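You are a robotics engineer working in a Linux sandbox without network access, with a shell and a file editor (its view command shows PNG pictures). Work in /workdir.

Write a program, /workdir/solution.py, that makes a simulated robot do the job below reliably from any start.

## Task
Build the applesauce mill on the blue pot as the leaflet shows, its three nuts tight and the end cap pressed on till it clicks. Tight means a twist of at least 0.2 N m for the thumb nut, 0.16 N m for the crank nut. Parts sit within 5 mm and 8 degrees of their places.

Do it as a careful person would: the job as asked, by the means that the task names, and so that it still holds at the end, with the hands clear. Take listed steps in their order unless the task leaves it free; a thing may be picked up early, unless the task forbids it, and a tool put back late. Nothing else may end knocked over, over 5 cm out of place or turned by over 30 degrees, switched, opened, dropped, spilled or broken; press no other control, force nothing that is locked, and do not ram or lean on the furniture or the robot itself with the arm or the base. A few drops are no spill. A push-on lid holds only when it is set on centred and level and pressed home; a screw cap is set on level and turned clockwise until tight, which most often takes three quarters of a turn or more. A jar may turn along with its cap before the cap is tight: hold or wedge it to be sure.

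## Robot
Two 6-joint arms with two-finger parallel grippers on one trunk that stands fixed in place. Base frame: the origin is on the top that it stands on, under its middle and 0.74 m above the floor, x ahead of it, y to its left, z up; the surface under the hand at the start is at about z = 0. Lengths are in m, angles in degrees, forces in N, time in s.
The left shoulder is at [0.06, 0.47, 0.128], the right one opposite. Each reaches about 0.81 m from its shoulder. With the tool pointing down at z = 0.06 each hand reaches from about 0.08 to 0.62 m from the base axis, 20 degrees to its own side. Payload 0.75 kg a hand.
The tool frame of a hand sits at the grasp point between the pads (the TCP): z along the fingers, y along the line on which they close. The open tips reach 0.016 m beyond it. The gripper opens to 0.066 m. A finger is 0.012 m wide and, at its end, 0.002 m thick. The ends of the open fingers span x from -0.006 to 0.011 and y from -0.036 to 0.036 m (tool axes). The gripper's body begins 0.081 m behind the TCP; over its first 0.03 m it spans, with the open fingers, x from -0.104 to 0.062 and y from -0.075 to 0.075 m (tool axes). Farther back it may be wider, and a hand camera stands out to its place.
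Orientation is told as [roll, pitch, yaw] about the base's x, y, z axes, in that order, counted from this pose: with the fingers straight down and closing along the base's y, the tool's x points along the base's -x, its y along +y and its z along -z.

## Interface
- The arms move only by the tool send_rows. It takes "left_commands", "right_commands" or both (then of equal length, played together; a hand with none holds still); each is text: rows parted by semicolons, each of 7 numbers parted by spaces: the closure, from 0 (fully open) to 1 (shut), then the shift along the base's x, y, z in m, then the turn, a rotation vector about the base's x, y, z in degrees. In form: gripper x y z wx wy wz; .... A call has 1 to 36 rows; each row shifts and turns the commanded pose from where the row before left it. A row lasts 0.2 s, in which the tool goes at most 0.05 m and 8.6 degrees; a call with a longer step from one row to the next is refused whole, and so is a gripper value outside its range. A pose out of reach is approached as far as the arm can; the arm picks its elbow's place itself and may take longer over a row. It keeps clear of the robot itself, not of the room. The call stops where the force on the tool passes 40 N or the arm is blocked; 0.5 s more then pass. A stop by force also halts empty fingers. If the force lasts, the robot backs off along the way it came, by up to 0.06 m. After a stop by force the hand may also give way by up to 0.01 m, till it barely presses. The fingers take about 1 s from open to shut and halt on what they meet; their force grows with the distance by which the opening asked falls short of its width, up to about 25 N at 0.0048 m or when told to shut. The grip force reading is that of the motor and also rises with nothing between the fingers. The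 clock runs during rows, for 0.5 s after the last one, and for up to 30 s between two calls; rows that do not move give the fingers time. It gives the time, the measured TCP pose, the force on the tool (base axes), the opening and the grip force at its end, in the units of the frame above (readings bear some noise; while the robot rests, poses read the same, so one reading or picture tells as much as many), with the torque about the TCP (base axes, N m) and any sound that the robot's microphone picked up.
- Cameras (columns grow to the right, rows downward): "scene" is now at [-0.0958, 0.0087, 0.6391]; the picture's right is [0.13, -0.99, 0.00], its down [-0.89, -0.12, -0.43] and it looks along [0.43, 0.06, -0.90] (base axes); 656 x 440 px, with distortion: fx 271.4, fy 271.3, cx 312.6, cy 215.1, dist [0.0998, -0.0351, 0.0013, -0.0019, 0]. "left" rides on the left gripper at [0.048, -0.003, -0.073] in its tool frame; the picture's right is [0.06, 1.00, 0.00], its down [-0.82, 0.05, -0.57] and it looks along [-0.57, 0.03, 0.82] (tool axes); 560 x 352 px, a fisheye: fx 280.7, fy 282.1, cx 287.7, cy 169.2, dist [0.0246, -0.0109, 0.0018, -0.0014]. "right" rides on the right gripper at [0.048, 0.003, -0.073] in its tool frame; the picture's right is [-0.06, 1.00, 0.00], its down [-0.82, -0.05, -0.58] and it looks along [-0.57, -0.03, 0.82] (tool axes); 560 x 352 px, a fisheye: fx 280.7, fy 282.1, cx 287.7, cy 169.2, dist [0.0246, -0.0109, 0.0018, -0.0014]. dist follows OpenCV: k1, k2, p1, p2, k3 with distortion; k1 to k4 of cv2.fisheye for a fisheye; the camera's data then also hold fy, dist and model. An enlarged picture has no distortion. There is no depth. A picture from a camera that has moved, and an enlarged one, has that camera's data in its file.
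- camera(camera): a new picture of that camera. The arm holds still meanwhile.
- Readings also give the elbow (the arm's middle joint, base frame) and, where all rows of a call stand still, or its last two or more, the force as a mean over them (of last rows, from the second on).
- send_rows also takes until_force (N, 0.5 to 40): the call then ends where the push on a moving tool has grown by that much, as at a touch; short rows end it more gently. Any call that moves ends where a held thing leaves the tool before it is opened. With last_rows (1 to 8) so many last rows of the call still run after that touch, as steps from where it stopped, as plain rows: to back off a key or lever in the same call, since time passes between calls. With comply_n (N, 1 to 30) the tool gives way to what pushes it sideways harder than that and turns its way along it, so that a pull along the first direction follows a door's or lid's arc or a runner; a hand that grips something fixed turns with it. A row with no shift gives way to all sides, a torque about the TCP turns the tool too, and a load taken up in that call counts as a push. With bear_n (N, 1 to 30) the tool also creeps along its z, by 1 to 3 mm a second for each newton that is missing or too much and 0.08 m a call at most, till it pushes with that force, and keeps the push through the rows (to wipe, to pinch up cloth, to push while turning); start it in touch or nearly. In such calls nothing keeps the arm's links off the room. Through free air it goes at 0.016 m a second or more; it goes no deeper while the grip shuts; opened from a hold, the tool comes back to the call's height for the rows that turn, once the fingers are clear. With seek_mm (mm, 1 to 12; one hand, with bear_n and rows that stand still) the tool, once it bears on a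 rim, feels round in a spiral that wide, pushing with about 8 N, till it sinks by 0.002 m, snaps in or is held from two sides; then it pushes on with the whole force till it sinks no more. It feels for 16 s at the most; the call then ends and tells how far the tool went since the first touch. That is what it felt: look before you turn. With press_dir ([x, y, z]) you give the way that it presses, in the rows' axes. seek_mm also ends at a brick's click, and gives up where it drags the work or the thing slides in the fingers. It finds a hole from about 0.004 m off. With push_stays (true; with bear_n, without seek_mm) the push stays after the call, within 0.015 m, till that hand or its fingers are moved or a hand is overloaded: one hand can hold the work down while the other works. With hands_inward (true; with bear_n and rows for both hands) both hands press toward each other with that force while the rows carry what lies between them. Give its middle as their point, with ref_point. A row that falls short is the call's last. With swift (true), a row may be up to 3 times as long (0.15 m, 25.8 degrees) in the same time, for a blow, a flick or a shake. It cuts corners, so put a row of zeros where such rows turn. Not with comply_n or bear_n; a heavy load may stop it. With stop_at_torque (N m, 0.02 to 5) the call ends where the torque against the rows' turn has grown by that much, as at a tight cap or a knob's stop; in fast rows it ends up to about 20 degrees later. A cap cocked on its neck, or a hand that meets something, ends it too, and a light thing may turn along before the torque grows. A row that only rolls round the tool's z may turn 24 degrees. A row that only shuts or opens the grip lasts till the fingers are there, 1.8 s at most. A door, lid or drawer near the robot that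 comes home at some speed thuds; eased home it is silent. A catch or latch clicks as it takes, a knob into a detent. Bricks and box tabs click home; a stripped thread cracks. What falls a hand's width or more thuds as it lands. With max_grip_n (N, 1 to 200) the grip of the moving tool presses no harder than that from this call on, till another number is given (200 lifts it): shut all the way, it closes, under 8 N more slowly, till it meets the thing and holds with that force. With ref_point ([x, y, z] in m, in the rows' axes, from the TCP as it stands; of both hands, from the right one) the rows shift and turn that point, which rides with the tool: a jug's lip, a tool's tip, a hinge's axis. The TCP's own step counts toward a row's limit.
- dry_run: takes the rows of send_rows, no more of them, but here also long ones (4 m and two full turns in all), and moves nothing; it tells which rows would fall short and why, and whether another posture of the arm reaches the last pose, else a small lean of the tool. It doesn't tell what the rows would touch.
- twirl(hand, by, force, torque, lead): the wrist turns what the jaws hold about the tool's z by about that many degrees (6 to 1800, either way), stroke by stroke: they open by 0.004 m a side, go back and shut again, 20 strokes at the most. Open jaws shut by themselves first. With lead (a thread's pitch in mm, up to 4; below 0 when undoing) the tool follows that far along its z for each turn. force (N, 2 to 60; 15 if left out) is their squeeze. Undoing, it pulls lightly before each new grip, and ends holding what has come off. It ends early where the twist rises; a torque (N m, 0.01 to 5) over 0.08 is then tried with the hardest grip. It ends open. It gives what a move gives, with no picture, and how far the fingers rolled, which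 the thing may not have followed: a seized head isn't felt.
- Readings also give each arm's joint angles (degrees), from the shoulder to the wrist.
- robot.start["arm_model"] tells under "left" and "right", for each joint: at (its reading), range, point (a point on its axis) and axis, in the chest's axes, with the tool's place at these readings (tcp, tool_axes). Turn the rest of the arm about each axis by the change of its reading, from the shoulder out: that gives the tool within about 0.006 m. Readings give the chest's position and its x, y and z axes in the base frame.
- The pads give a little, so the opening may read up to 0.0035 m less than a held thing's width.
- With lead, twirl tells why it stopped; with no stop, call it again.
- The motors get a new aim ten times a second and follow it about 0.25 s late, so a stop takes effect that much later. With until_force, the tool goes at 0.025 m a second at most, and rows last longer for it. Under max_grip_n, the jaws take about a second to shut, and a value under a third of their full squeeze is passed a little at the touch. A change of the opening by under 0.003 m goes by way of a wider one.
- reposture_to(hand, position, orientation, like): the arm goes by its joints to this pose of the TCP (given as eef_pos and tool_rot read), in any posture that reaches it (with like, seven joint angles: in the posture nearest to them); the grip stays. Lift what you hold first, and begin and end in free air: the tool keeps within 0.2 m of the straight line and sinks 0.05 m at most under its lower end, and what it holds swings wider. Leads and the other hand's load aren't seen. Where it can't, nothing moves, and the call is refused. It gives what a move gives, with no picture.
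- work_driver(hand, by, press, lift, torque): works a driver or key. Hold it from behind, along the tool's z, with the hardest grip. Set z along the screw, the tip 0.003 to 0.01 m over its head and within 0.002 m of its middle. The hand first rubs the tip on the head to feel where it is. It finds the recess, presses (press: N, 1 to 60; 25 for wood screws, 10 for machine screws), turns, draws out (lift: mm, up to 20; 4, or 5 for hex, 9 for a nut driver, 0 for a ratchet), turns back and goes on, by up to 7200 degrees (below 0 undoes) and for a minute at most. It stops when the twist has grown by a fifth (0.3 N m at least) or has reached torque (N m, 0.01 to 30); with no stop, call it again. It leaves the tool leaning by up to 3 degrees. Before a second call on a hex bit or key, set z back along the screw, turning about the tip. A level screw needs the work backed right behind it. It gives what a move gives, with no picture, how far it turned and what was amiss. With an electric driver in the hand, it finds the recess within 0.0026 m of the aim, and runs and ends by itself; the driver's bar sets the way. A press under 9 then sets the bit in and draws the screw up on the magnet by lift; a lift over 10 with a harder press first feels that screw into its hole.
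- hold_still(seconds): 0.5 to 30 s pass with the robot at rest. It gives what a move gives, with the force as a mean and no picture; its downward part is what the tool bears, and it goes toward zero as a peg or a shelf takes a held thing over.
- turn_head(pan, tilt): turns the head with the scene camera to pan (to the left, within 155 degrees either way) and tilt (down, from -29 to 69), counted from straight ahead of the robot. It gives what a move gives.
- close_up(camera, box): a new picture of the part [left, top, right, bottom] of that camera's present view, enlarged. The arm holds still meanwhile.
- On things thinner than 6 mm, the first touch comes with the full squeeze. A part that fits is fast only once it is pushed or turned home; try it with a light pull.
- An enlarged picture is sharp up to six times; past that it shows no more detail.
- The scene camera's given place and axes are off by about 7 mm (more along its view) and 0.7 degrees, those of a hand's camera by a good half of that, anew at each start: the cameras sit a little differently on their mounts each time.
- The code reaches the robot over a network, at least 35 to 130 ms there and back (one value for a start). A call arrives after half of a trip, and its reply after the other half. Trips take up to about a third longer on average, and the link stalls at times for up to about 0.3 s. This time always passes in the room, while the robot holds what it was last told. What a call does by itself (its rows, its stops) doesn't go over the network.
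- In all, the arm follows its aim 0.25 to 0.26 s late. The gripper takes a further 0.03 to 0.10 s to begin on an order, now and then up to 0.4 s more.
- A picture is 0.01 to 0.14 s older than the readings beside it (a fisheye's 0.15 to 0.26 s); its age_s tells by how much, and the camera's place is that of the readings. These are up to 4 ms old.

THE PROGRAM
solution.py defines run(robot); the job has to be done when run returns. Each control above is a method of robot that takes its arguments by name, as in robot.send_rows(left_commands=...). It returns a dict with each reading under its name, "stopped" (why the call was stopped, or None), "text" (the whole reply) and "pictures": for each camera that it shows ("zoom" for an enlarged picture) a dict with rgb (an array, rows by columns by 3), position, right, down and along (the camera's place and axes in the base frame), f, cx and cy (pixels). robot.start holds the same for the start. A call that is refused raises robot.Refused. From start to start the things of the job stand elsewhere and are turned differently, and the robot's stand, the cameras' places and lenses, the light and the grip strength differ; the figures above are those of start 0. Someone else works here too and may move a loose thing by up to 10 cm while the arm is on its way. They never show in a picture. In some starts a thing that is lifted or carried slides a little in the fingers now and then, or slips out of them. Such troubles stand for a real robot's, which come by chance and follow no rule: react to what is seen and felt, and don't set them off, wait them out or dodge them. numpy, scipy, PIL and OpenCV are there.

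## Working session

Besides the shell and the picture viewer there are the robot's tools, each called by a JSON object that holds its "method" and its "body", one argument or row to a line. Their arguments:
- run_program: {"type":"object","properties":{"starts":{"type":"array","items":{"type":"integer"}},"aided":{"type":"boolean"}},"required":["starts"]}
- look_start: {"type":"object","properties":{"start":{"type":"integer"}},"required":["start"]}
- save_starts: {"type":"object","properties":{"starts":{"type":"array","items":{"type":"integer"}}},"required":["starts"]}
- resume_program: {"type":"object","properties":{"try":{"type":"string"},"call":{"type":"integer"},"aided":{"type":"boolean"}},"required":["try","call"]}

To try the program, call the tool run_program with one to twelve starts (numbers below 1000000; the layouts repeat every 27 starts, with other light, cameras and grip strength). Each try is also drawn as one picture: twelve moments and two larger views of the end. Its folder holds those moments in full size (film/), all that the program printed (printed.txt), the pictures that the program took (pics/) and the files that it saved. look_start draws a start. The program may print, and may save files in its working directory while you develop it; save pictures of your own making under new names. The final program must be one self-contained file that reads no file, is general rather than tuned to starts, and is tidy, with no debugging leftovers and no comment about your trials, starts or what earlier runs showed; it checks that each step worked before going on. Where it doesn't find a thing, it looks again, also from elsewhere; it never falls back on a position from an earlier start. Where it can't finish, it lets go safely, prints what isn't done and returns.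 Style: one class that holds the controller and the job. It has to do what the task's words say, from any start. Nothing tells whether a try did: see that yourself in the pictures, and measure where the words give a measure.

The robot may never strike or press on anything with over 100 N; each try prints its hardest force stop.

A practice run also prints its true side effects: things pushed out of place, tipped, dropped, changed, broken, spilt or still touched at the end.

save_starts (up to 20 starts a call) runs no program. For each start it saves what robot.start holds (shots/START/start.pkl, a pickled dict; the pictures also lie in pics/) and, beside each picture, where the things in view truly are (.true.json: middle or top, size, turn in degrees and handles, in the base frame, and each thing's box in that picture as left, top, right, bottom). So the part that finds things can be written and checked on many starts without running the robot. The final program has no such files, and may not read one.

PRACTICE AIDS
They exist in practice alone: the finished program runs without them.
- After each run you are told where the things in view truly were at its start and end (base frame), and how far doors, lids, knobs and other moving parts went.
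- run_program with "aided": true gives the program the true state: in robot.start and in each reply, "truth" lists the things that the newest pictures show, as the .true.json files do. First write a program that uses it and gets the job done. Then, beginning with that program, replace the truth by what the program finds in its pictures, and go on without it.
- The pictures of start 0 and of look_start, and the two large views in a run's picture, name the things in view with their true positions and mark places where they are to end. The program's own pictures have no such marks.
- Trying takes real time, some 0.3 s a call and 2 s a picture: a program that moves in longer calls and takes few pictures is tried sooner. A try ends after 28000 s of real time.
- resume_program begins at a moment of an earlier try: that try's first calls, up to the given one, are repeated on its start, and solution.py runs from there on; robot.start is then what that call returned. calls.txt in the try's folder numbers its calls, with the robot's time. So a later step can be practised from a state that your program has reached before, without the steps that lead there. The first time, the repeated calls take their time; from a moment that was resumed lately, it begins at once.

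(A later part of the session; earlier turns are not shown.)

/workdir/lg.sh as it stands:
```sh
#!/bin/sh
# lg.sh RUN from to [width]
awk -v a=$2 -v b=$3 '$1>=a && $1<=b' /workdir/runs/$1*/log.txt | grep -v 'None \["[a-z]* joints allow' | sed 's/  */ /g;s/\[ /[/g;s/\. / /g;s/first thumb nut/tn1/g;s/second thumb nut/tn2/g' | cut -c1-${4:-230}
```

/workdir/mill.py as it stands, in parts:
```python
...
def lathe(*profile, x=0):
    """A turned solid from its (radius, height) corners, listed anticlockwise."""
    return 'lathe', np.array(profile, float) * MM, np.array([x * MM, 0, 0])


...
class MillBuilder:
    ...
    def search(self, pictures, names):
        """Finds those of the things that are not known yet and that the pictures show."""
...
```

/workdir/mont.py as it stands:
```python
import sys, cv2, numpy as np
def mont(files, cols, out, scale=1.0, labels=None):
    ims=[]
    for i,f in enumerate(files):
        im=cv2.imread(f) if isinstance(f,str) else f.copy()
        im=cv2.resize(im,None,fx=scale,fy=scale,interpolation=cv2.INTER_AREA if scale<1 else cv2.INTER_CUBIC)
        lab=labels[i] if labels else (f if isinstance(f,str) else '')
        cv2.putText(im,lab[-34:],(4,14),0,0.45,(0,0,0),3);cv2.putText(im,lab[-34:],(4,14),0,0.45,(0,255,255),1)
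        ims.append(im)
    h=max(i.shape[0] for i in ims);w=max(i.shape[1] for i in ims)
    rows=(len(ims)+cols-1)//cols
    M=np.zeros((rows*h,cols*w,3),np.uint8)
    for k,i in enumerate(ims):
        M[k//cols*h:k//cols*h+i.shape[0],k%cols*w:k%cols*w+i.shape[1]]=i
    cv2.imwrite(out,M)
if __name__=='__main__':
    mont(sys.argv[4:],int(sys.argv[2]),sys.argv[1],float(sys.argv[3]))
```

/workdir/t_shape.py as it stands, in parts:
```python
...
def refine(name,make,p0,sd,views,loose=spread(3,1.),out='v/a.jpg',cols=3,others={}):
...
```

View /workdir/v/a.jpg

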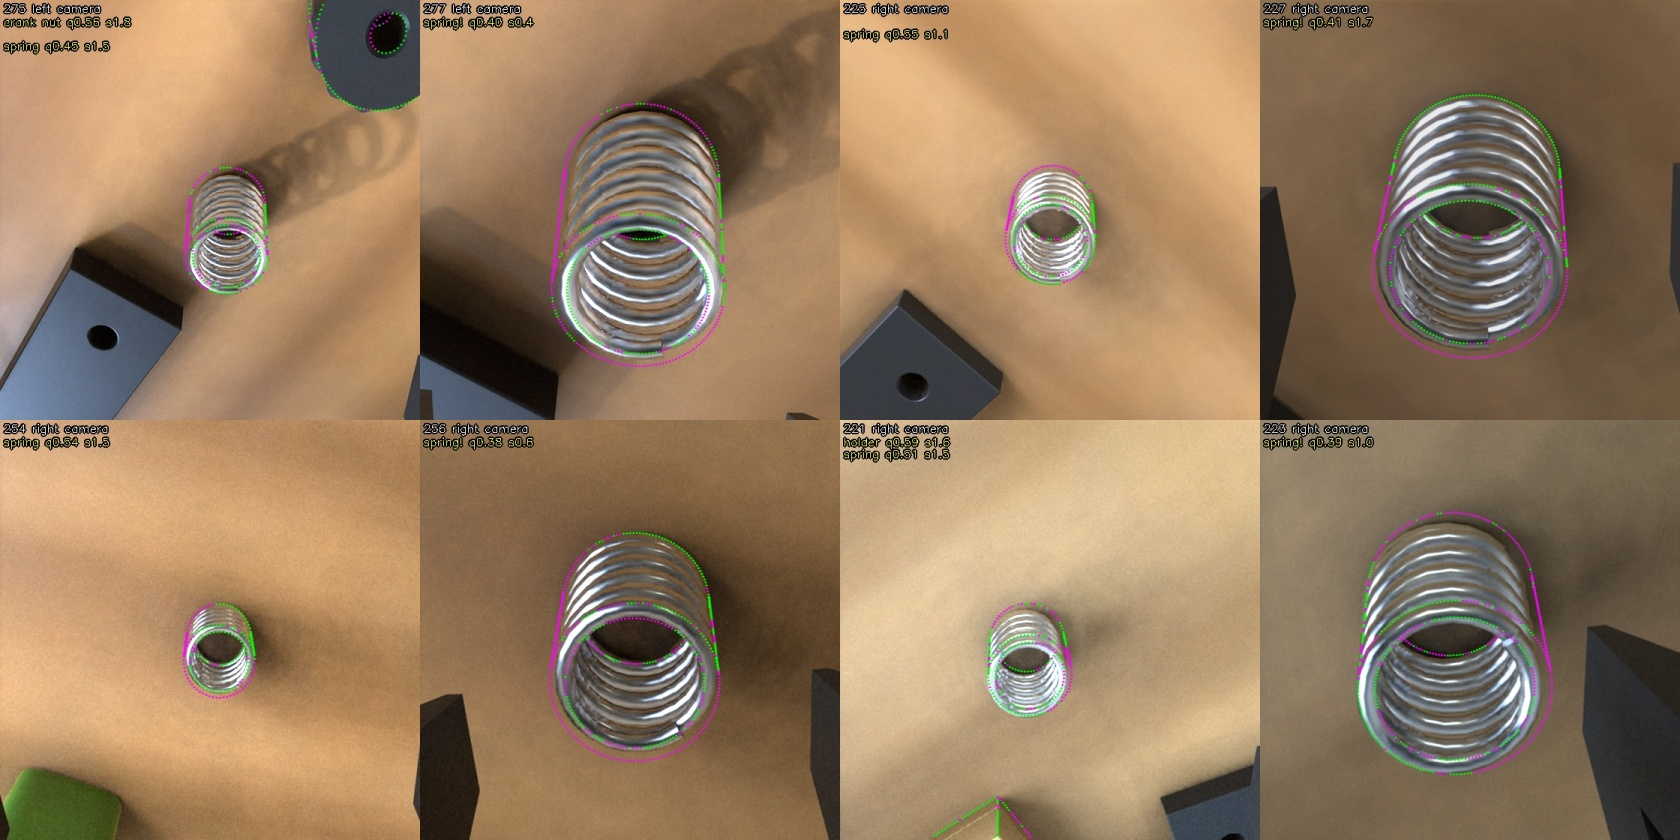

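```bash
cd /workdir && cat t_shape.py; ./lg.sh 018_start117 44 120 | head -90
```

```text
from dev import *
from mont import mont
from scipy.spatial import cKDTree
def refine(name,make,p0,sd,views,loose=spread(3,1.),out='v/a.jpg',cols=3,others={}):
    p0=np.array(p0,float); p=p0.copy(); sd=np.ones(len(p))*sd; ms=[load(*v) for v in views]; Ts=[]; S=dict(MillBuilder.SHAPES,**others)
    for m in ms:
        m.SHAPES=S; S[name]=make(*p); c=m.pic['camera']; m.C=m.doubt(name,c)+loose; m.T0=m.where(name,c)
        Ts.append(max((m.fit(m.pic,name,m.T0,m.C) for _ in range(3)),key=lambda f:f['quality'])['pose'])
    for reach in (6,6,5,4,4,3,3,2,2,2):
        n=len(p); H=np.zeros((n+6*len(ms),)*2); g=np.zeros(len(H)); H[:n,:n]=np.diag(1/sd**2); g[:n]=(p0-p)/sd**2; ims=[]
        for k,(m,T) in enumerate(zip(ms,Ts)):
            S[name]=make(*p); o=m.visible_outline(m.pic,name,T); px,nr,_,mo=m.traced(m.pic,T,*o); off,st=m.nearest_edges(m.pic,px,nr,reach)
            J=np.zeros((len(px),len(H))); sl=slice(n+6*k,n+6*k+6); J[:,sl]=np.einsum('ij,ijk->ik',nr,mo); eye=inv(T)[:3,3]
            def pos(q):
                P,Tg,_=m.outline(make(*q),eye,2e-4); i=cKDTree(np.c_[P,.003*Tg]).query(np.c_[o[0],.003*o[1]])[1]
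                Q=P[i]+((o[0]-P[i])*Tg[i]).sum(1)[:,None]*Tg[i]; return ((m.project(m.pic,moved(T,Q))-px)*nr).sum(1)
            for j in range(n): e=np.eye(n)[j]*.1; J[:,j]=(pos(p+e)-pos(p-e))/.2
            w=st/(1+(2*off/reach)**2)**2*min(1,100/len(px))/.4**2
            H+=J.T@(w[:,None]*J); g+=J.T@(w*off); H[sl,sl]+=inv(m.C); g[sl]+=inv(m.C)@untwist(inv(T)@m.T0)
            sup=st*(abs(off)<1.3); ims.append(overlay(m,m.pic,[(name,dict(pixels=px,support=sup,quality=sup.mean(),surprise=0))],str(views[k])))
        d=np.linalg.solve(H,g); p+=d[:n]; Ts=[T@twist(d[n+6*k:n+6*k+6]) for k,T in enumerate(Ts)]
    print(name,p.round(2),'sd',np.sqrt(np.diag(inv(H))[:n]).round(2)); 
    if out: mont(ims,min(cols,len(ims)),out,1,['']*len(ims))
    return ims
44 42 PIC 44 right collar q0.79 s2.5 n149
44 42 HELD collar [1.97 0.37 -0.15 -0.13 0.86 0.25] 0.0274
44 42 SAVE held collar wall 66
45 46 mv r 13 err [-1 0.3 -1.1] lead [0.2 0.6 -0.3 -0.1 0.1 -0 ] F [-6.9, -20.5, -6.8] op 0.0272 off [-7.3 -8.1 34.4 0.2 -0.3 0.1]
46 46 PIC 46 right pot q0.90 s1.4 n42; collar q0.71 s2.1 n152
46 46 off [-7.29 -6.6 35.26 0.18 -0.38 0.09]
47 48 mv r 2 err [0.7 -0.9 -10.7] lead [0.2 -0.7 0.2 -0.1 -0 0.1] F [7.4, 21.4, 1.5] op 0.0272 off [-1.1 0.8 10.6 1.1 0.2 0 ]
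48 48 PIC 48 scene pot q0.49 s0.7 n185; collar q0.61 s3.0 n231
48 48 off [-1.94 -0.22 11.37 1.33 -0.05 0.1 ]
49 48 PIC 49 right collar q0.78 s1.0 n154
49 48 off [-2.99 -0.35 11.44 1.49 0.01 0.1 ]
49 48 LINE collar 6
50 49 mv r 1 err [-1 0.3 -1.2] lead [0 -0.7 0.1 0 0.1 -0.1] F [7.3, 21.5, 1.5] op 0.0272 off [0.9 0.4 15 -0.1 0.1 -0.1]
51 50 mv r 1 err [-1 -0.2 -3.5] lead [-0.2 -0.3 -0.4 0.1 0.2 -0.1] F [6.1, 21.2, 1.7] op 0.0272 off [0.6 0.8 9.7 -0.1 0.1 -0.1]
52 51 mv r 1 err [0.4 -1.6 0.1] lead [-0 0.4 -0.4 -0.1 0.1 -0 ] F [-3.0, -9.5, -6.7] op 0.0272 off [-1.3 1.1 10.8 0.2 -0.1 -0.1]
53 52 mv r 1 err [0.2 -1.1 2 ] lead [0.2 0.7 -0.4 -0.1 -0.2 0 ] F [-0.6, -2.4, -2.8] op 0.0272 off [-1 0.9 11.3 0.1 -0.1 -0.2]
54 53 mv r 1 err [-0.5 1.1 2.8] lead [0 0.7 0.3 -0 -0 -0.1] F [3.4, 10.3, 2.9] op 0.0272 off [1.1 -0.8 11.6 -0.5 -0.1 0 ]
55 54 mv r 1 err [-0.7 -0.3 0.8] lead [-0.2 0.7 0.1 0.1 0.2 -0.1] F [3.4, 9.9, 3.9] op 0.0272 off [0.4 0.6 9 -0.2 0.1 0 ]
56 55 mv r 1 err [0.2 0.1 4.1] lead [-0.2 0.7 -0.1 0.1 -0.2 -0.1] F [-6.5, -18.9, -6.0] op 0.0272 off [-0.1 -0.2 12.3 -0.3 -0 -0.1]
57 56 mv r 2 err [1.7 -0.8 -0 ] lead [0.1 0.9 -0 0 0.2 0.1] F [2.4, 6.8, 2.8] op 0.0272 off [-1.9 -0.4 7.2 -0.1 -0.1 -0.1]
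58 57 mv r 2 err [-0.1 -0.8 -0.3] lead [0.2 1.1 -0.3 -0.2 0.4 0.4] F [3.2, 9.3, 8.4] op 0.0272 off [-0.2 0.5 1.9 -0.1 -0.1 0.2]
59 59 mv r 2 err [-0.2 -0.5 5 ] lead [0.2 1.1 0.2 -0.2 -0.6 0.3] F [-3.3, -10.5, 2.6] op 0.0274 off [0 0.3 2 -0.1 -0.1 0.2]
60 59 PIC 60 right collar q0.73 s1.8 n152
60 59 off [-1.19 0.25 2.24 -0.29 -0.12 0.18]
61 60 mv r 3 err [0.3 0.3 0.3] lead [0.2 0.7 -0.3 -0.1 0.2 0.1] F [-5.0, -19.4, -6.4] op 0.0274 off [0.1 -0.7 10.6 -0.1 -0 0.2]
61 60 LINE collar 2.2
62 61 mv r 1 err [-0.4 0.6 -1.3] lead [0.1 0.5 -0.4 0.1 0.1 0.1] F [-3.5, -13.6, -4.6] op 0.0274 off [0.8 -0.5 11 -0.1 -0 0.2]
63 62 mv r 1 err [0 0.3 1.7] lead [-0.1 0.5 0.4 -0 -0.1 0.1] F [-0.5, 0.1, 1.9] op 0.0272 off [0.2 -0.2 10.8 0 -0.1 0 ]
64 64 mv r 1 err [0.4 0.6 1.2] lead [0.1 0.5 0.4 -0.1 -0.2 -0 ] F [0.9, 1.1, 2.4] op 0.0272 off [-0.1 -0.6 8.5 -0.2 -0.1 -0.2]
65 64 mv r 1 err [0.3 -0.2 -0.9] lead [0.2 0.7 0.1 -0.1 0.1 -0.1] F [2.7, 3.9, 3.7] op 0.0272 off [-0.5 0.1 4.8 -0 -0.1 -0.2]
66 66 mv r 2 err [-0.2 -0.1 1.9] lead [0.2 0.7 0.7 -0.2 -0.6 0.1] F [5.1, 11.8, 15.0] op 0.0272 off [0.3 0.1 1.6 0.1 -0.1 0.1]
67 67 mv r 2 err [-0.3 0.2 4.7] lead [0.1 1.1 0.6 0 -0.4 0.2] F [4.4, 10.3, 16.1] op 0.0272 off [0.5 -0.4 2 -0.4 0 0.2]
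68 67 PIC 68 right collar q0.76 s1.5 n150
68 67 off [-0.97 -0.62 2.35 -0.46 -0.06 0.17]
69 68 mv r 3 err [-1.7 -1.8 -5.5] lead [0.1 0.7 -0.4 -0 0.2 0.1] F [-4.0, -13.6, -4.7] op 0.0272 off [0.3 2.5 4.6 0.3 -0 0 ]
69 68 LINE collar 2.4
70 70 mv r 2 err [-0.2 -0.1 -5 ] lead [-0.2 -0.7 0.3 -0.1 -0.2 -0.1] F [0.7, 3.1, -5.4] op 0.0272 off [-0.6 1 7 0.8 0.3 2.9]
71 71 mv r 1 err [-0.2 1 2.7] lead [-0.2 -0.7 0.4 -0.1 -0.1 -0.1] F [5.7, 20.7, 1.6] op 0.0272 off [0.1 -0.3 12 -0 -0.1 2.8]
72 72 mv r 1 err [0.8 0.3 0.4] lead [-0.1 -0.7 0.4 -0.1 -0.2 0.1] F [5.4, 20.6, 0.7] op 0.0272 off [-0.6 -0.8 7.7 -0.1 -0.1 3.3]
73 73 mv r 1 err [0.2 -0.6 -0.4] lead [0.2 -0.5 0 -0.1 0.1 0.1] F [6.0, 16.9, 0.4] op 0.0272 off [-0.8 0.4 5.3 0 -0.2 3.3]
74 74 mv r 2 err [-0.3 -0.4 1.8] lead [0.1 1 0.1 0.1 -0 -0.2] F [1.6, 3.6, 1.6] op 0.0272 off [-0.7 0.8 2.3 -0.3 0.1 2.8]
75 75 mv r 2 err [0 0.4 4.8] lead [-0.2 1.1 0.6 0.3 -0.3 -0.4] F [3.5, 13.2, 10.5] op 0.0272 off [-0.5 -0.1 2.5 -0.5 0 2.8]
76 75 PIC 76 right collar q0.75 s0.6 n151
76 75 off [-1.46 -0.4 2.34 -0.5 0.01 2.86]
77 77 mv r 3 err [-0.2 1.4 9.7] lead [0.1 0.7 -0 0.1 0.1 -0.1] F [-5.0, -19.0, -5.7] op 0.0272 off [1.1 -1.4 20.6 -1.1 -0.3 -0.1]
77 77 LINE collar 2.3
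78 78 mv r 2 err [-0.6 0.7 2.2] lead [0.1 0.7 -0 0.1 -0.1 0 ] F [-6.1, -19.2, -5.1] op 0.0272 off [1.2 -0.9 14.6 -0.2 -0.1 -3 ]
79 79 mv r 1 err [-1.1 0 -1.9] lead [-0.2 0.7 -0.4 0.1 0.2 -0.1] F [1.6, 6.8, 2.6] op 0.0272 off [1 0.2 7.5 -0.2 -0.1 -3.2]
80 80 mv r 1 err [0.3 -1.2 -0.7] lead [-0.1 0.5 -0.2 0.1 -0.2 -0.1] F [0.6, 3.7, 2.5] op 0.0272 off [-1 0.5 6.4 0.5 0.1 -3.2]
81 81 mv r 1 err [0.7 -0.8 0.4] lead [0.2 -0.3 0.4 0.1 -0.2 -0.1] F [3.5, 10.4, 3.0] op 0.0272 off [-1 -0.3 6.4 0.1 0.4 -3.1]
82 82 mv r 1 err [-0.2 0.1 -2.3] lead [-0 -0.6 -0 0.1 0.2 -0.1] F [5.5, 18.3, 6.3] op 0.027 off [0.4 -0.6 2.9 -0.2 0.2 -3 ]
83 83 mv r 2 err [-0.5 0.1 4.7] lead [-0.3 0.5 0.2 0.2 -0 0.1] F [2.9, 12.3, 12.6] op 0.027 off [0.9 -0.8 2.9 -0.5 -0.1 -2.7]
84 83 PIC 84 right collar q0.66 s3.2 n154
84 83 off [-0.57 -0.75 2.9 -0.57 -0.2 -2.88]
85 85 mv r 3 err [-0.8 0.4 -4.2] lead [-0.2 -0.7 -0.1 -0.1 -0 0.1] F [-2.8, -8.9, -7.4] op 0.027 off [1.1 0.2 6.2 0.6 -0 0.2]
85 85 LINE collar 2.9
86 86 mv r 2 err [0.2 0.7 -4.3] lead [-0.1 -0.7 0.4 -0.1 -0.2 -0 ] F [6.7, 20.8, 1.3] op 0.027 off [0.7 0.7 8.1 0.7 0.1 6 ]
87 87 mv r 1 err [-0.2 -0.5 -1.3] lead [0.2 -0.7 0.4 -0.1 -0.1 0.1] F [5.9, 21.7, 0.0] op 0.027 off [0.3 1.7 8.3 0.3 -0.1 6 ]
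88 88 mv r 1 err [-0.2 -0.1 0.1] lead [0.2 -0.4 -0 -0.1 0.1 0.1] F [6.1, 20.8, 1.6] op 0.027 off [0.6 1.2 8 -0.2 -0.2 6 ]
89 89 mv r 2 err [-0.5 -1.4 -0.7] lead [0.1 1.3 -0.7 0 0.7 0.2] F [1.2, 6.2, -0.1] op 0.027 off [0.1 2.2 2.6 -0.3 0 6.2]
90 90 mv r 2 err [-0 0.1 4.7] lead [-0.1 1.4 -0.8 0.1 0.4 0.1] F [2.6, 10.0, 5.8] op 0.027 off [0.6 0.7 2.6 -0.7 -0.3 6 ]
91 90 PIC 91 right collar* q0.75 s0.5 n151
91 90 off [-0.38 -0.05 3.71 -1.77 0.15 5.94]
92 92 mv r 4 err [-0.2 -1.2 8.9] lead [0.1 0.7 -0.4 0.1 0.2 0.1] F [-5.3, -20.1, -5.5] op 0.027 off [-0.3 0.3 21.4 -1.3 -0.3 0.2]
92 92 LINE collar 3.7
93 94 mv r 2 err [-1.3 0.7 -0.1] lead [0 0.7 -0.4 0.1 0.2 -0.1] F [-6.4, -19.7, -6.3] op 0.027 off [0.3 -0.2 13.6 -0.1 -0 -6.1]
94 94 mv r 1 err [-0.4 -0.1 -1.7] lead [-0.1 0.6 0 -0 0.1 -0.1] F [2.7, 6.7, 3.7] op 0.027 off [-0.8 -0.1 8.8 0.1 -0.1 -6.1]
95 96 mv r 1 err [-0.3 -0.1 -0 ] lead [-0.1 0.6 0 -0.1 -0.1 -0.1] F [-1.5, -6.0, 0.9] op 0.027 off [-0.9 -0.1 8.5 0.2 -0.1 -6.1]
96 97 mv r 2 err [-0.5 0.4 3 ] lead [-0.1 0.4 1.3 -0 -1 -0.6] F [0.6, 2.5, 5.2] op 0.027 off [-0.8 -0.2 6.5 0.1 0.1 -6.4]
97 98 mv r 2 err [-1 1 2.4] lead [-0.4 -0.5 1.1 0.4 -0.7 -0.7] F [3.0, 17.1, 7.7] op 0.027 off [-0.1 -0.3 4.2 -0.1 0.2 -6.4]
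98 99 mv r 2 err [-1 0.7 5.8] lead [-0.4 -0.1 0.4 0.3 -0.2 -0.7] F [3.3, 18.8, 8.8] op 0.027 off [-0.1 -0.3 3.2 -0.6 -0.1 -6.4]
99 99 PIC 99 right collar q0.69 s2.2 n151
99 99 off [-1.04 -0.48 3.4 -0.55 0.15 -6.59]
100 101 mv r 3 err [-0.4 -1.5 -8.6] lead [-0.1 -0.7 0.1 0 0.1 0.1] F [5.1, 20.2, 0.4] op 0.027 off [-0.5 1.7 2.2 1.1 0.3 0.3]
101 103 mv r 5 err [0.3 -0.6 10.6] lead [-0.2 0.5 0.4 0 -0.1 -0.1] F [2.6, 8.7, 4.2] op 0.027 off [-15.6 -16.2 47 -0.8 -0.1 -0.2]
102 103 PIC 102 right pot q0.90 s1.3 n67; collar* q0.76 s0.5 n153
102 103 off [-17.26 -17.83 46.32 -1.68 0.36 0 ]
103 105 mv r 4 err [0 -0.3 -6.3] lead [0.2 -0.7 -0.3 0.1 0.1 -0.1] F [7.9, 22.1, 1.9] op 0.027 off [-0.4 0.5 15.7 0.3 0.2 -0.2]
104 105 PIC 104 scene pot q0.62 s1.9 n190; collar q0.66 s1.0 n240
104 105 off [-0.03 0.34 15.4 0.15 0.1 -0.42]
105 105 PIC 105 right collar q0.77 s0.4 n152
105 105 off [-0.77 -0.07 15.32 0.15 0.06 -0.3 ]
105 105 LINE collar 3.4
106 107 mv r 2 err [-0.4 -0.8 -2.8] lead [-0.1 -0.7 0.4 -0.1 -0.1 -0.1] F [3.7, 14.6, -0.9] op 0.027 off [1.3 0.8 10.1 0.6 0.1 8.8]
107 108 mv r 1 err [0.7 -0.4 -0.1] lead [0 -0.7 0.4 -0.1 -0.2 0.1] F [5.9, 21.2, 2.2] op 0.027 off [1.3 -0.9 10.1 0.2 -0.1 9.4]
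108 109 mv r 1 err [0.8 0 1.2] lead [0.2 -0.4 0.1 -0 0.2 0 ] F [5.7, 16.5, -1.1] op 0.027 off [1 -1.1 9.9 -0.4 0 8.9]
109 110 mv r 1 err [-0.6 -0.7 1.1] lead [0.1 0.7 -0.3 0.1 0.1 -0.1] F [-0.2, -2.2, -3.2] op 0.027 off [1.8 0.3 8.2 -0.1 0 9.1]
110 111 mv r 1 err [-0.5 -0.5 2.4] lead [-0.2 0.7 -0.4 0.1 -0.1 -0 ] F [-4.1, -11.1, -3.5] op 0.027 off [1.9 0 8.4 -0.1 -0 9.1]
111 112 mv r 1 err [-0 1.1 3 ] lead [-0.2 0.7 -0.4 0.1 0.1 -0.1] F [-3.7, -9.2, -1.5] op 0.027 off [2.4 -1.5 8.7 -0.6 -0.2 8.9]
112 113 mv r 1 err [0.5 1.6 2.8] lead [-0.2 0.7 -0.4 -0.1 0.1 -0.1] F [-0.5, 1.7, 1.2] op 0.027 off [2.3 -2.4 8.8 -0.8 -0.2 8.9]
```

```bash
cd /workdir && grep CLAIM runs/018_start11[79]/log.txt | grep pot; python3 - <<'EOF'
import glob
from mont import mont
def f(s,n): return 'runs/018_start%d/ov/%04d.jpg'%(s,n)
import re
fs=[]
for s in (117,119):
    L=open('runs/018_start%d/log.txt'%s).read()
    n=int(re.search(r'(\d+) \d+ CLAIM pot',L)[1]); fs.append(f(s,n))
fs+=[f(117,n) for n in (46,48,49,60)]
mont(fs,3,'v/a.jpg',0.9,['']*8)
EOF
```

```text
runs/018_start117/log.txt:17 9 CLAIM pot [0.28 0.05] True q0.76 c0.00
runs/018_start119/log.txt:17 9 CLAIM pot [0.36 0.13] True q0.73 c0.00
```

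View /workdir/v/a.jpg

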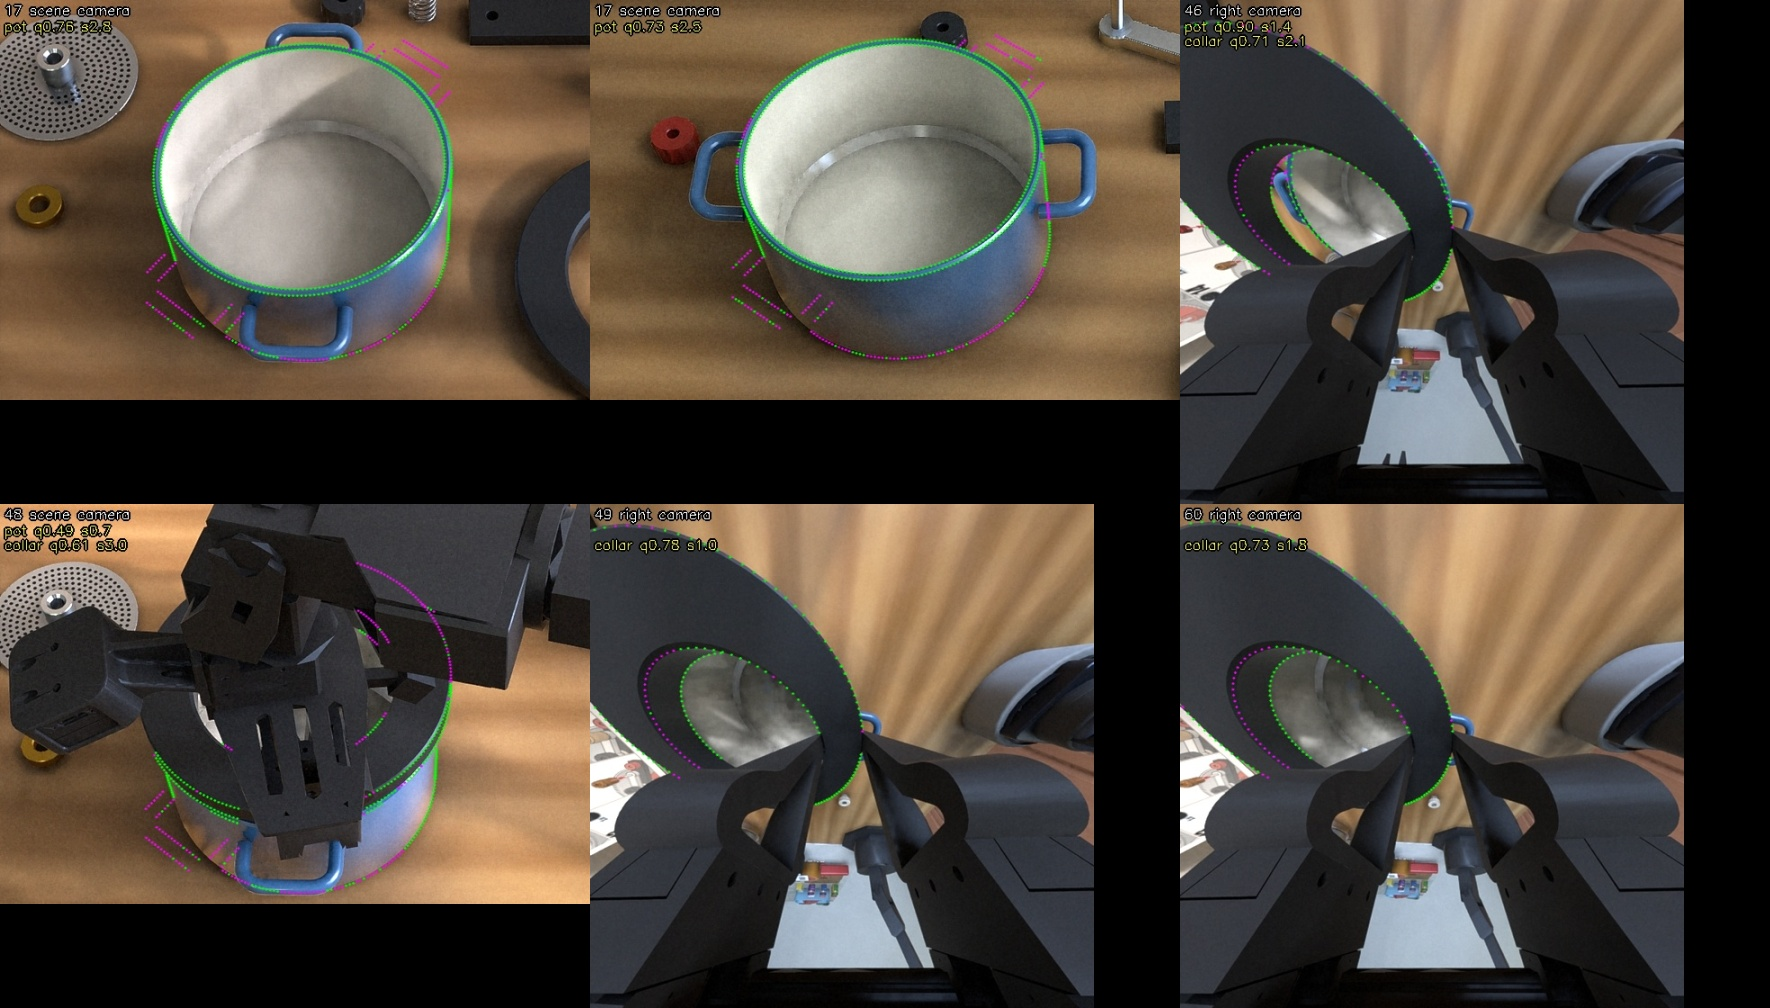

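```bash
cd /workdir && f(){ ./lg.sh $1 $2 $3 | sed 's/ op [0-9.]*//' | grep -v "^[0-9]* [0-9]* off" ; echo; }; f 018_start118 194 203; f 018_start119 115 136;  f 018_start119 221 227; f 018_start120 202 216
```

```text
194 264 mv l 1 err [0 0.6 0.8] lead [0.1 0.7 0.2 0.1 -0.2 0.1] F [-4.4, 7.8, -2.8] off [0.5 -0.2 114.3 0.1 -0 0.1]
195 265 mv l 2 err [-0.2 -0.5 3 ] lead [-0 -0.1 1.2 -0 -0.7 0.1] F [2.3, -1.4, 2.6] off [-0.5 0.2 112.3 -0.1 0 -0.1]
196 266 mv l 2 err [0 -1.3 1.2] lead [0.2 -1 1.1 0.1 -0.5 -0.1] F [9.6, -14.9, 7.1] off [-1.3 0.6 108.5 0.2 0.1 -0.1]
197 267 mv l 2 err [1.2 -1.5 1.4] lead [0.2 -1.3 1.5 0 -0.8 -0.1] F [9.1, -14.0, 6.8] off [-1.8 -0.7 100.9 -0.1 -0 -0 ]
198 269 mv l 2 err [1.6 -1.2 -1.5] lead [0.1 -1.4 1.2 -0.2 -0.6 -0.2] F [11.0, -15.0, 5.9] off [-1.5 -1.1 90.4 0 -0.3 -0 ]
199 270 mv l 2 err [1.8 -1.6 -2.6] lead [0 -1.6 1.3 -0.2 -0.6 -0.1] F [10.6, -15.4, 6.7] off [-1.9 -1 78.8 0 -0.4 0.1]
200 271 mv l 3 err [0.8 -1.8 2.2] lead [0 -1.1 1.5 -0.2 -0.7 0.1] F [9.9, -14.0, 7.7] off [-2 -0.2 72 -0.1 0.1 0.1]
201 272 mv l 2 err [0.9 -1 9.1] lead [0.2 -0.3 1.6 -0.2 -0.8 -0.1] F [8.4, -13.6, 10.3] off [-1.9 -0.8 72.1 -0.4 0.8 -0.2]
202 272 PIC 202 left bowl q0.88 s1.7 n330; sieve q0.87 s1.4 n90; paddle q0.75 s0.5 n245
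203 274 mv l 3 err [0.5 -1.2 3.9] lead [0.2 0.7 0.4 -0.1 -0.1 -0.1] F [-11.1, 13.4, -7.1] off [-1.6 -0.3 85.4 -0.3 0.4 -0.2]
203 274 LINE paddle 73.5

115 135 mv l 1 err [-0.7 0.1 0.2] lead [0 -0.5 -0.2 0.1 -0.1 -0.1] F [4.9, -6.8, -1.3] off [-0.6 0.5 12.2 -0 0.2 -0.1]
116 136 mv l 1 err [1 0.2 0.4] lead [-0.2 0.1 -0.4 0 0.2 -0.1] F [-1.2, 0.8, -3.6] off [0.9 -0.7 12.4 -0.3 -0.1 -0.1]
117 137 mv l 2 err [-0.6 1.2 0.6] lead [-0.2 1 -0 -0.1 0.1 -0.3] F [3.0, -3.8, 2.2] off [0.3 1.2 8 -0.1 0 -0.1]
118 139 mv l 2 err [-0 0.7 3.6] lead [-0.2 1.3 0.1 -0.1 -0.1 -0.2] F [1.7, -2.5, 3.4] off [0.4 0.4 6.6 -0.4 -0 -0.1]
119 139 PIC 119 left bowl q0.77 s1.3 n34; sieve q0.78 s0.6 n234
120 140 mv l 2 err [-0.2 0.8 -1.9] lead [-0.2 0.6 -0.4 0.1 0.2 -0.1] F [-2.6, 3.8, -4.2] off [0.3 0.8 11.7 0.2 0.2 -0.1]
120 140 LINE sieve 5.5
121 141 mv l 1 err [0 -0.4 1.2] lead [0 -0.1 0.1 -0.1 -0.2 0.1] F [-1.2, 2.7, -6.1] off [-0.2 -0.2 16.8 0.2 -0.3 0.4]
122 142 mv l 1 err [-0.2 -0.4 0.9] lead [0.2 -0.1 0.4 -0.1 -0.2 0.1] F [5.9, -9.0, -0.4] off [-0.2 -0.2 13.5 -0.1 -0.3 -0.1]
123 143 mv l 1 err [0.3 0.1 0.7] lead [0.1 0.7 0.3 -0 0 -0 ] F [3.9, -5.8, 1.6] off [0.2 -0.2 11.3 -0.2 0.1 -0 ]
124 144 mv l 2 err [0.1 0.1 2.9] lead [-0.3 1.1 0.4 0.3 -0.2 -0.2] F [-0.8, 1.8, -0.8] off [0.1 -0.1 9.2 -0.3 0.2 0 ]
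125 146 mv l 2 err [-0.3 0.2 4.9] lead [-0.2 1.2 0.6 0.3 -0.6 -0.2] F [1.3, 0.4, 2.6] off [-0.2 0.3 9.1 -0.2 0.2 0 ]
126 146 PIC 126 left bowl q0.93 s1.3 n55; sieve q0.82 s0.4 n232
127 148 mv l 3 err [0.8 -1.1 0.5] lead [-0.2 -0.7 0.2 0.1 -0.1 -0.1] F [1.7, -1.6, -6.8] off [-0.1 -1.3 18.3 0.1 0 0 ]
127 148 LINE sieve 9.8
128 148 mv l 1 err [1 -0.9 1.4] lead [-0.2 -0.7 0.4 0.1 -0.2 -0.1] F [5.8, -6.6, -4.8] off [-0.3 -1.8 21.2 -0.2 0.1 2.6]
129 150 mv l 1 err [-1.1 0.2 0.5] lead [-0.1 -0.2 0.1 0.1 -0.1 0 ] F [8.5, -10.3, 0.1] off [-1.2 0.5 17.3 -0.1 0.1 3.1]
130 151 mv l 1 err [0.6 -0.9 1.8] lead [0.2 0.7 -0.1 0.1 0.2 0.1] F [3.9, -5.6, 1.1] off [-0.5 -1.7 16.5 -0.7 -0 3 ]
131 152 mv l 1 err [-0.3 0.7 3.4] lead [0.1 0.7 0.1 -0.1 -0.1 0.1] F [-3.6, 3.5, -0.7] off [-0.3 0.3 16.7 -0.1 0.1 3.3]
132 153 mv l 1 err [-0.5 1 1.8] lead [-0.2 0.7 0 0.1 0 0.1] F [2.5, -1.3, 4.1] off [-0.3 0.6 14.1 -0.3 0.2 3.2]
133 154 mv l 1 err [0.3 1 0.2] lead [-0.2 0.7 -0.3 -0 -0.1 0.1] F [-6.2, 9.0, -2.3] off [0.4 0.3 12 0.2 -0.1 3 ]
134 155 mv l 1 err [-0.3 0.1 0 ] lead [-0.1 0.4 0.3 -0.1 -0.2 0 ] F [0.6, 0.1, 1.7] off [-0.6 0.1 11.8 0.2 -0.2 2.8]
135 156 mv l 2 err [-0.6 0.3 -0.3] lead [0.2 0.7 0.3 -0.2 -0.2 -0 ] F [1.3, -2.0, 3.1] off [-0.8 0.3 6.6 0.1 -0 2.9]
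136 157 mv l 2 err [-0.4 -0 -0.2] lead [0.2 0.6 0.6 -0.2 -0.4 -0.1] F [1.0, -0.8, 4.8] off [-0.8 -0 1.4 0.2 -0.1 2.9]

221 296 mv l 2 err [-1.3 2.2 -2.3] lead [0.1 1.2 -0.8 -0.1 0.5 -0.2] F [4.0, -6.6, 2.9] off [2.6 0.1 42.4 -0 -0 -0.1]
222 297 mv l 3 err [-1.5 2.2 0.6] lead [-0.2 1.4 -0.5 -0 0.3 -0.5] F [1.8, -2.3, 0.8] off [2.5 0.3 34 0 0.2 -0.3]
223 298 mv l 3 err [-1.2 1.6 1.9] lead [-0.2 1.5 -0.4 0.1 0.4 -0.7] F [1.8, -3.3, 2.4] off [1.6 0.2 26.8 -0.1 0.5 -0.5]
224 300 mv l 2 err [-1.3 1.4 4.2] lead [-0.1 1.7 -0.4 -0 0.3 -0.6] F [1.3, -2.0, 2.9] off [1.4 0.3 22 -0.3 0.7 -0.6]
225 301 mv l 2 err [1 -1.4 8.6] lead [0.1 1.9 -0.5 -0.2 0.6 -0.5] F [1.5, -1.9, 3.9] off [-2.8 -0.6 21.5 -0.5 1.7 -0.5]
226 301 PIC 226 left bowl q0.70 s1.6 n95; sieve q0.78 s2.4 n61; spindle q0.61 s2.9 n107; paddle q0.70 s0.6 n232
227 303 mv l 2 err [-1 1.2 1.9] lead [-0.2 0.7 -0.4 0.1 0.2 -0.1] F [-3.8, 6.6, -4.4] off [1.3 0.4 32.1 0.2 0.4 -0.7]
227 303 LINE paddle 22.2

202 273 mv l 2 err [-0.5 0.8 5.9] lead [0.1 1.6 0.1 -0.2 -0 0.2] F [0.6, -1.4, 4.4] off [0.2 0.3 19.9 -0.7 0.3 0 ]
203 274 mv l 2 err [-0.3 1.5 5.2] lead [0.2 1.6 0 -0.2 -0.1 0.1] F [0.2, -1.1, 3.2] off [0.9 0.6 16.1 -0.6 0.3 0 ]
204 275 mv l 2 err [-0.1 1.4 5.2] lead [0 1.6 0.1 -0.2 -0.1 0.1] F [0.9, -0.5, 4.1] off [1 0.4 12.3 -0.6 0.3 0 ]
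205 276 mv l 2 err [-0.5 1.5 6.1] lead [-0.1 1.7 -0 -0.1 -0.1 -0.2] F [0.6, -2.0, 4.5] off [0.8 0.7 9.4 -0.6 0.3 -0.3]
206 278 mv l 2 err [0.7 -0.5 7.8] lead [-0.2 1.8 -0.3 -0.2 0.2 -0.4] F [0.2, -0.4, 3.5] off [-0.5 -1.7 8.1 -1.1 0.6 -0.3]
207 278 PIC 207 left bowl q0.90 s0.9 n110; sieve q0.93 s1.6 n79; spindle q0.75 s1.7 n101; paddle q0.79 s0.8 n208
208 279 mv l 2 err [-1.3 0.7 3.6] lead [0.1 0.7 -0.4 -0.1 0.2 0.1] F [-4.1, 10.6, -3.2] off [-0.2 0.9 18.6 -0.8 0.1 0 ]
208 279 LINE paddle 7.0
209 280 mv l 1 err [-0.5 -0.1 1.9] lead [0.2 0.7 -0.4 -0.1 0.1 -0.1] F [-5.7, 9.6, -3.3] off [-0.3 0.2 18.9 -0.2 -0 -0.4]
210 281 mv l 1 err [-0.3 0.1 0.1] lead [0.1 0.5 0.4 0 -0.2 -0.1] F [0.9, -2.6, 4.7] off [-0 0.6 14.1 0.4 -0.1 -0.2]
211 282 mv l 1 err [0.2 -0.2 -1.3] lead [-0 -0.4 0.4 0.1 -0.1 -0.1] F [2.3, -5.1, 3.2] off [-0.1 -0.2 10.6 0.2 0.1 -0.1]
212 283 mv l 2 err [0.1 0.3 -0.9] lead [-0.1 -0.1 0.1 -0.1 0.2 -0 ] F [2.6, -4.6, 2.9] off [0.3 -0 4.8 -0.2 -0.1 -0 ]
213 284 mv l 2 err [0.2 0.5 0.7] lead [0.1 1 0.1 -0.2 0.1 0.1] F [1.7, -4.3, 14.5] off [0.5 -0 0.4 -0.3 0.1 -0 ]
214 284 PIC 214 left bowl q0.92 s0.3 n112; sieve q0.79 s1.7 n94; spindle q0.83 s1.4 n97; paddle q0.74 s0.6 n208
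216 289 mv l 5 err [0.5 -0.7 -8 ] lead [0.1 -0.7 -0.4 -0 0.2 0.1] F [0.9, -1.4, -6.0] off [0.6 0.3 0 -0.3 -0.1 0.2]
```

```bash
cd /workdir && OMP_NUM_THREADS=1 python3 - <<'EOF'
from t_shape import *
views=[('018_start117',275),('018_start117',277),('018_start118',225),('018_start118',227),('018_start119',256),('018_start120',223)]
def make(ri,ro,z0,z1):
    return [lathe((ri,z0),(ro,z0),(ro,z1),(ri,z1))]
refine('spring',make,[7.1,8.8,1,22],[.5,.5,.3,1],views)
EOF
```

```text
spring [ 6.89  8.54  1.03 21.58] sd [0.06 0.07 0.29 0.3 ]
```

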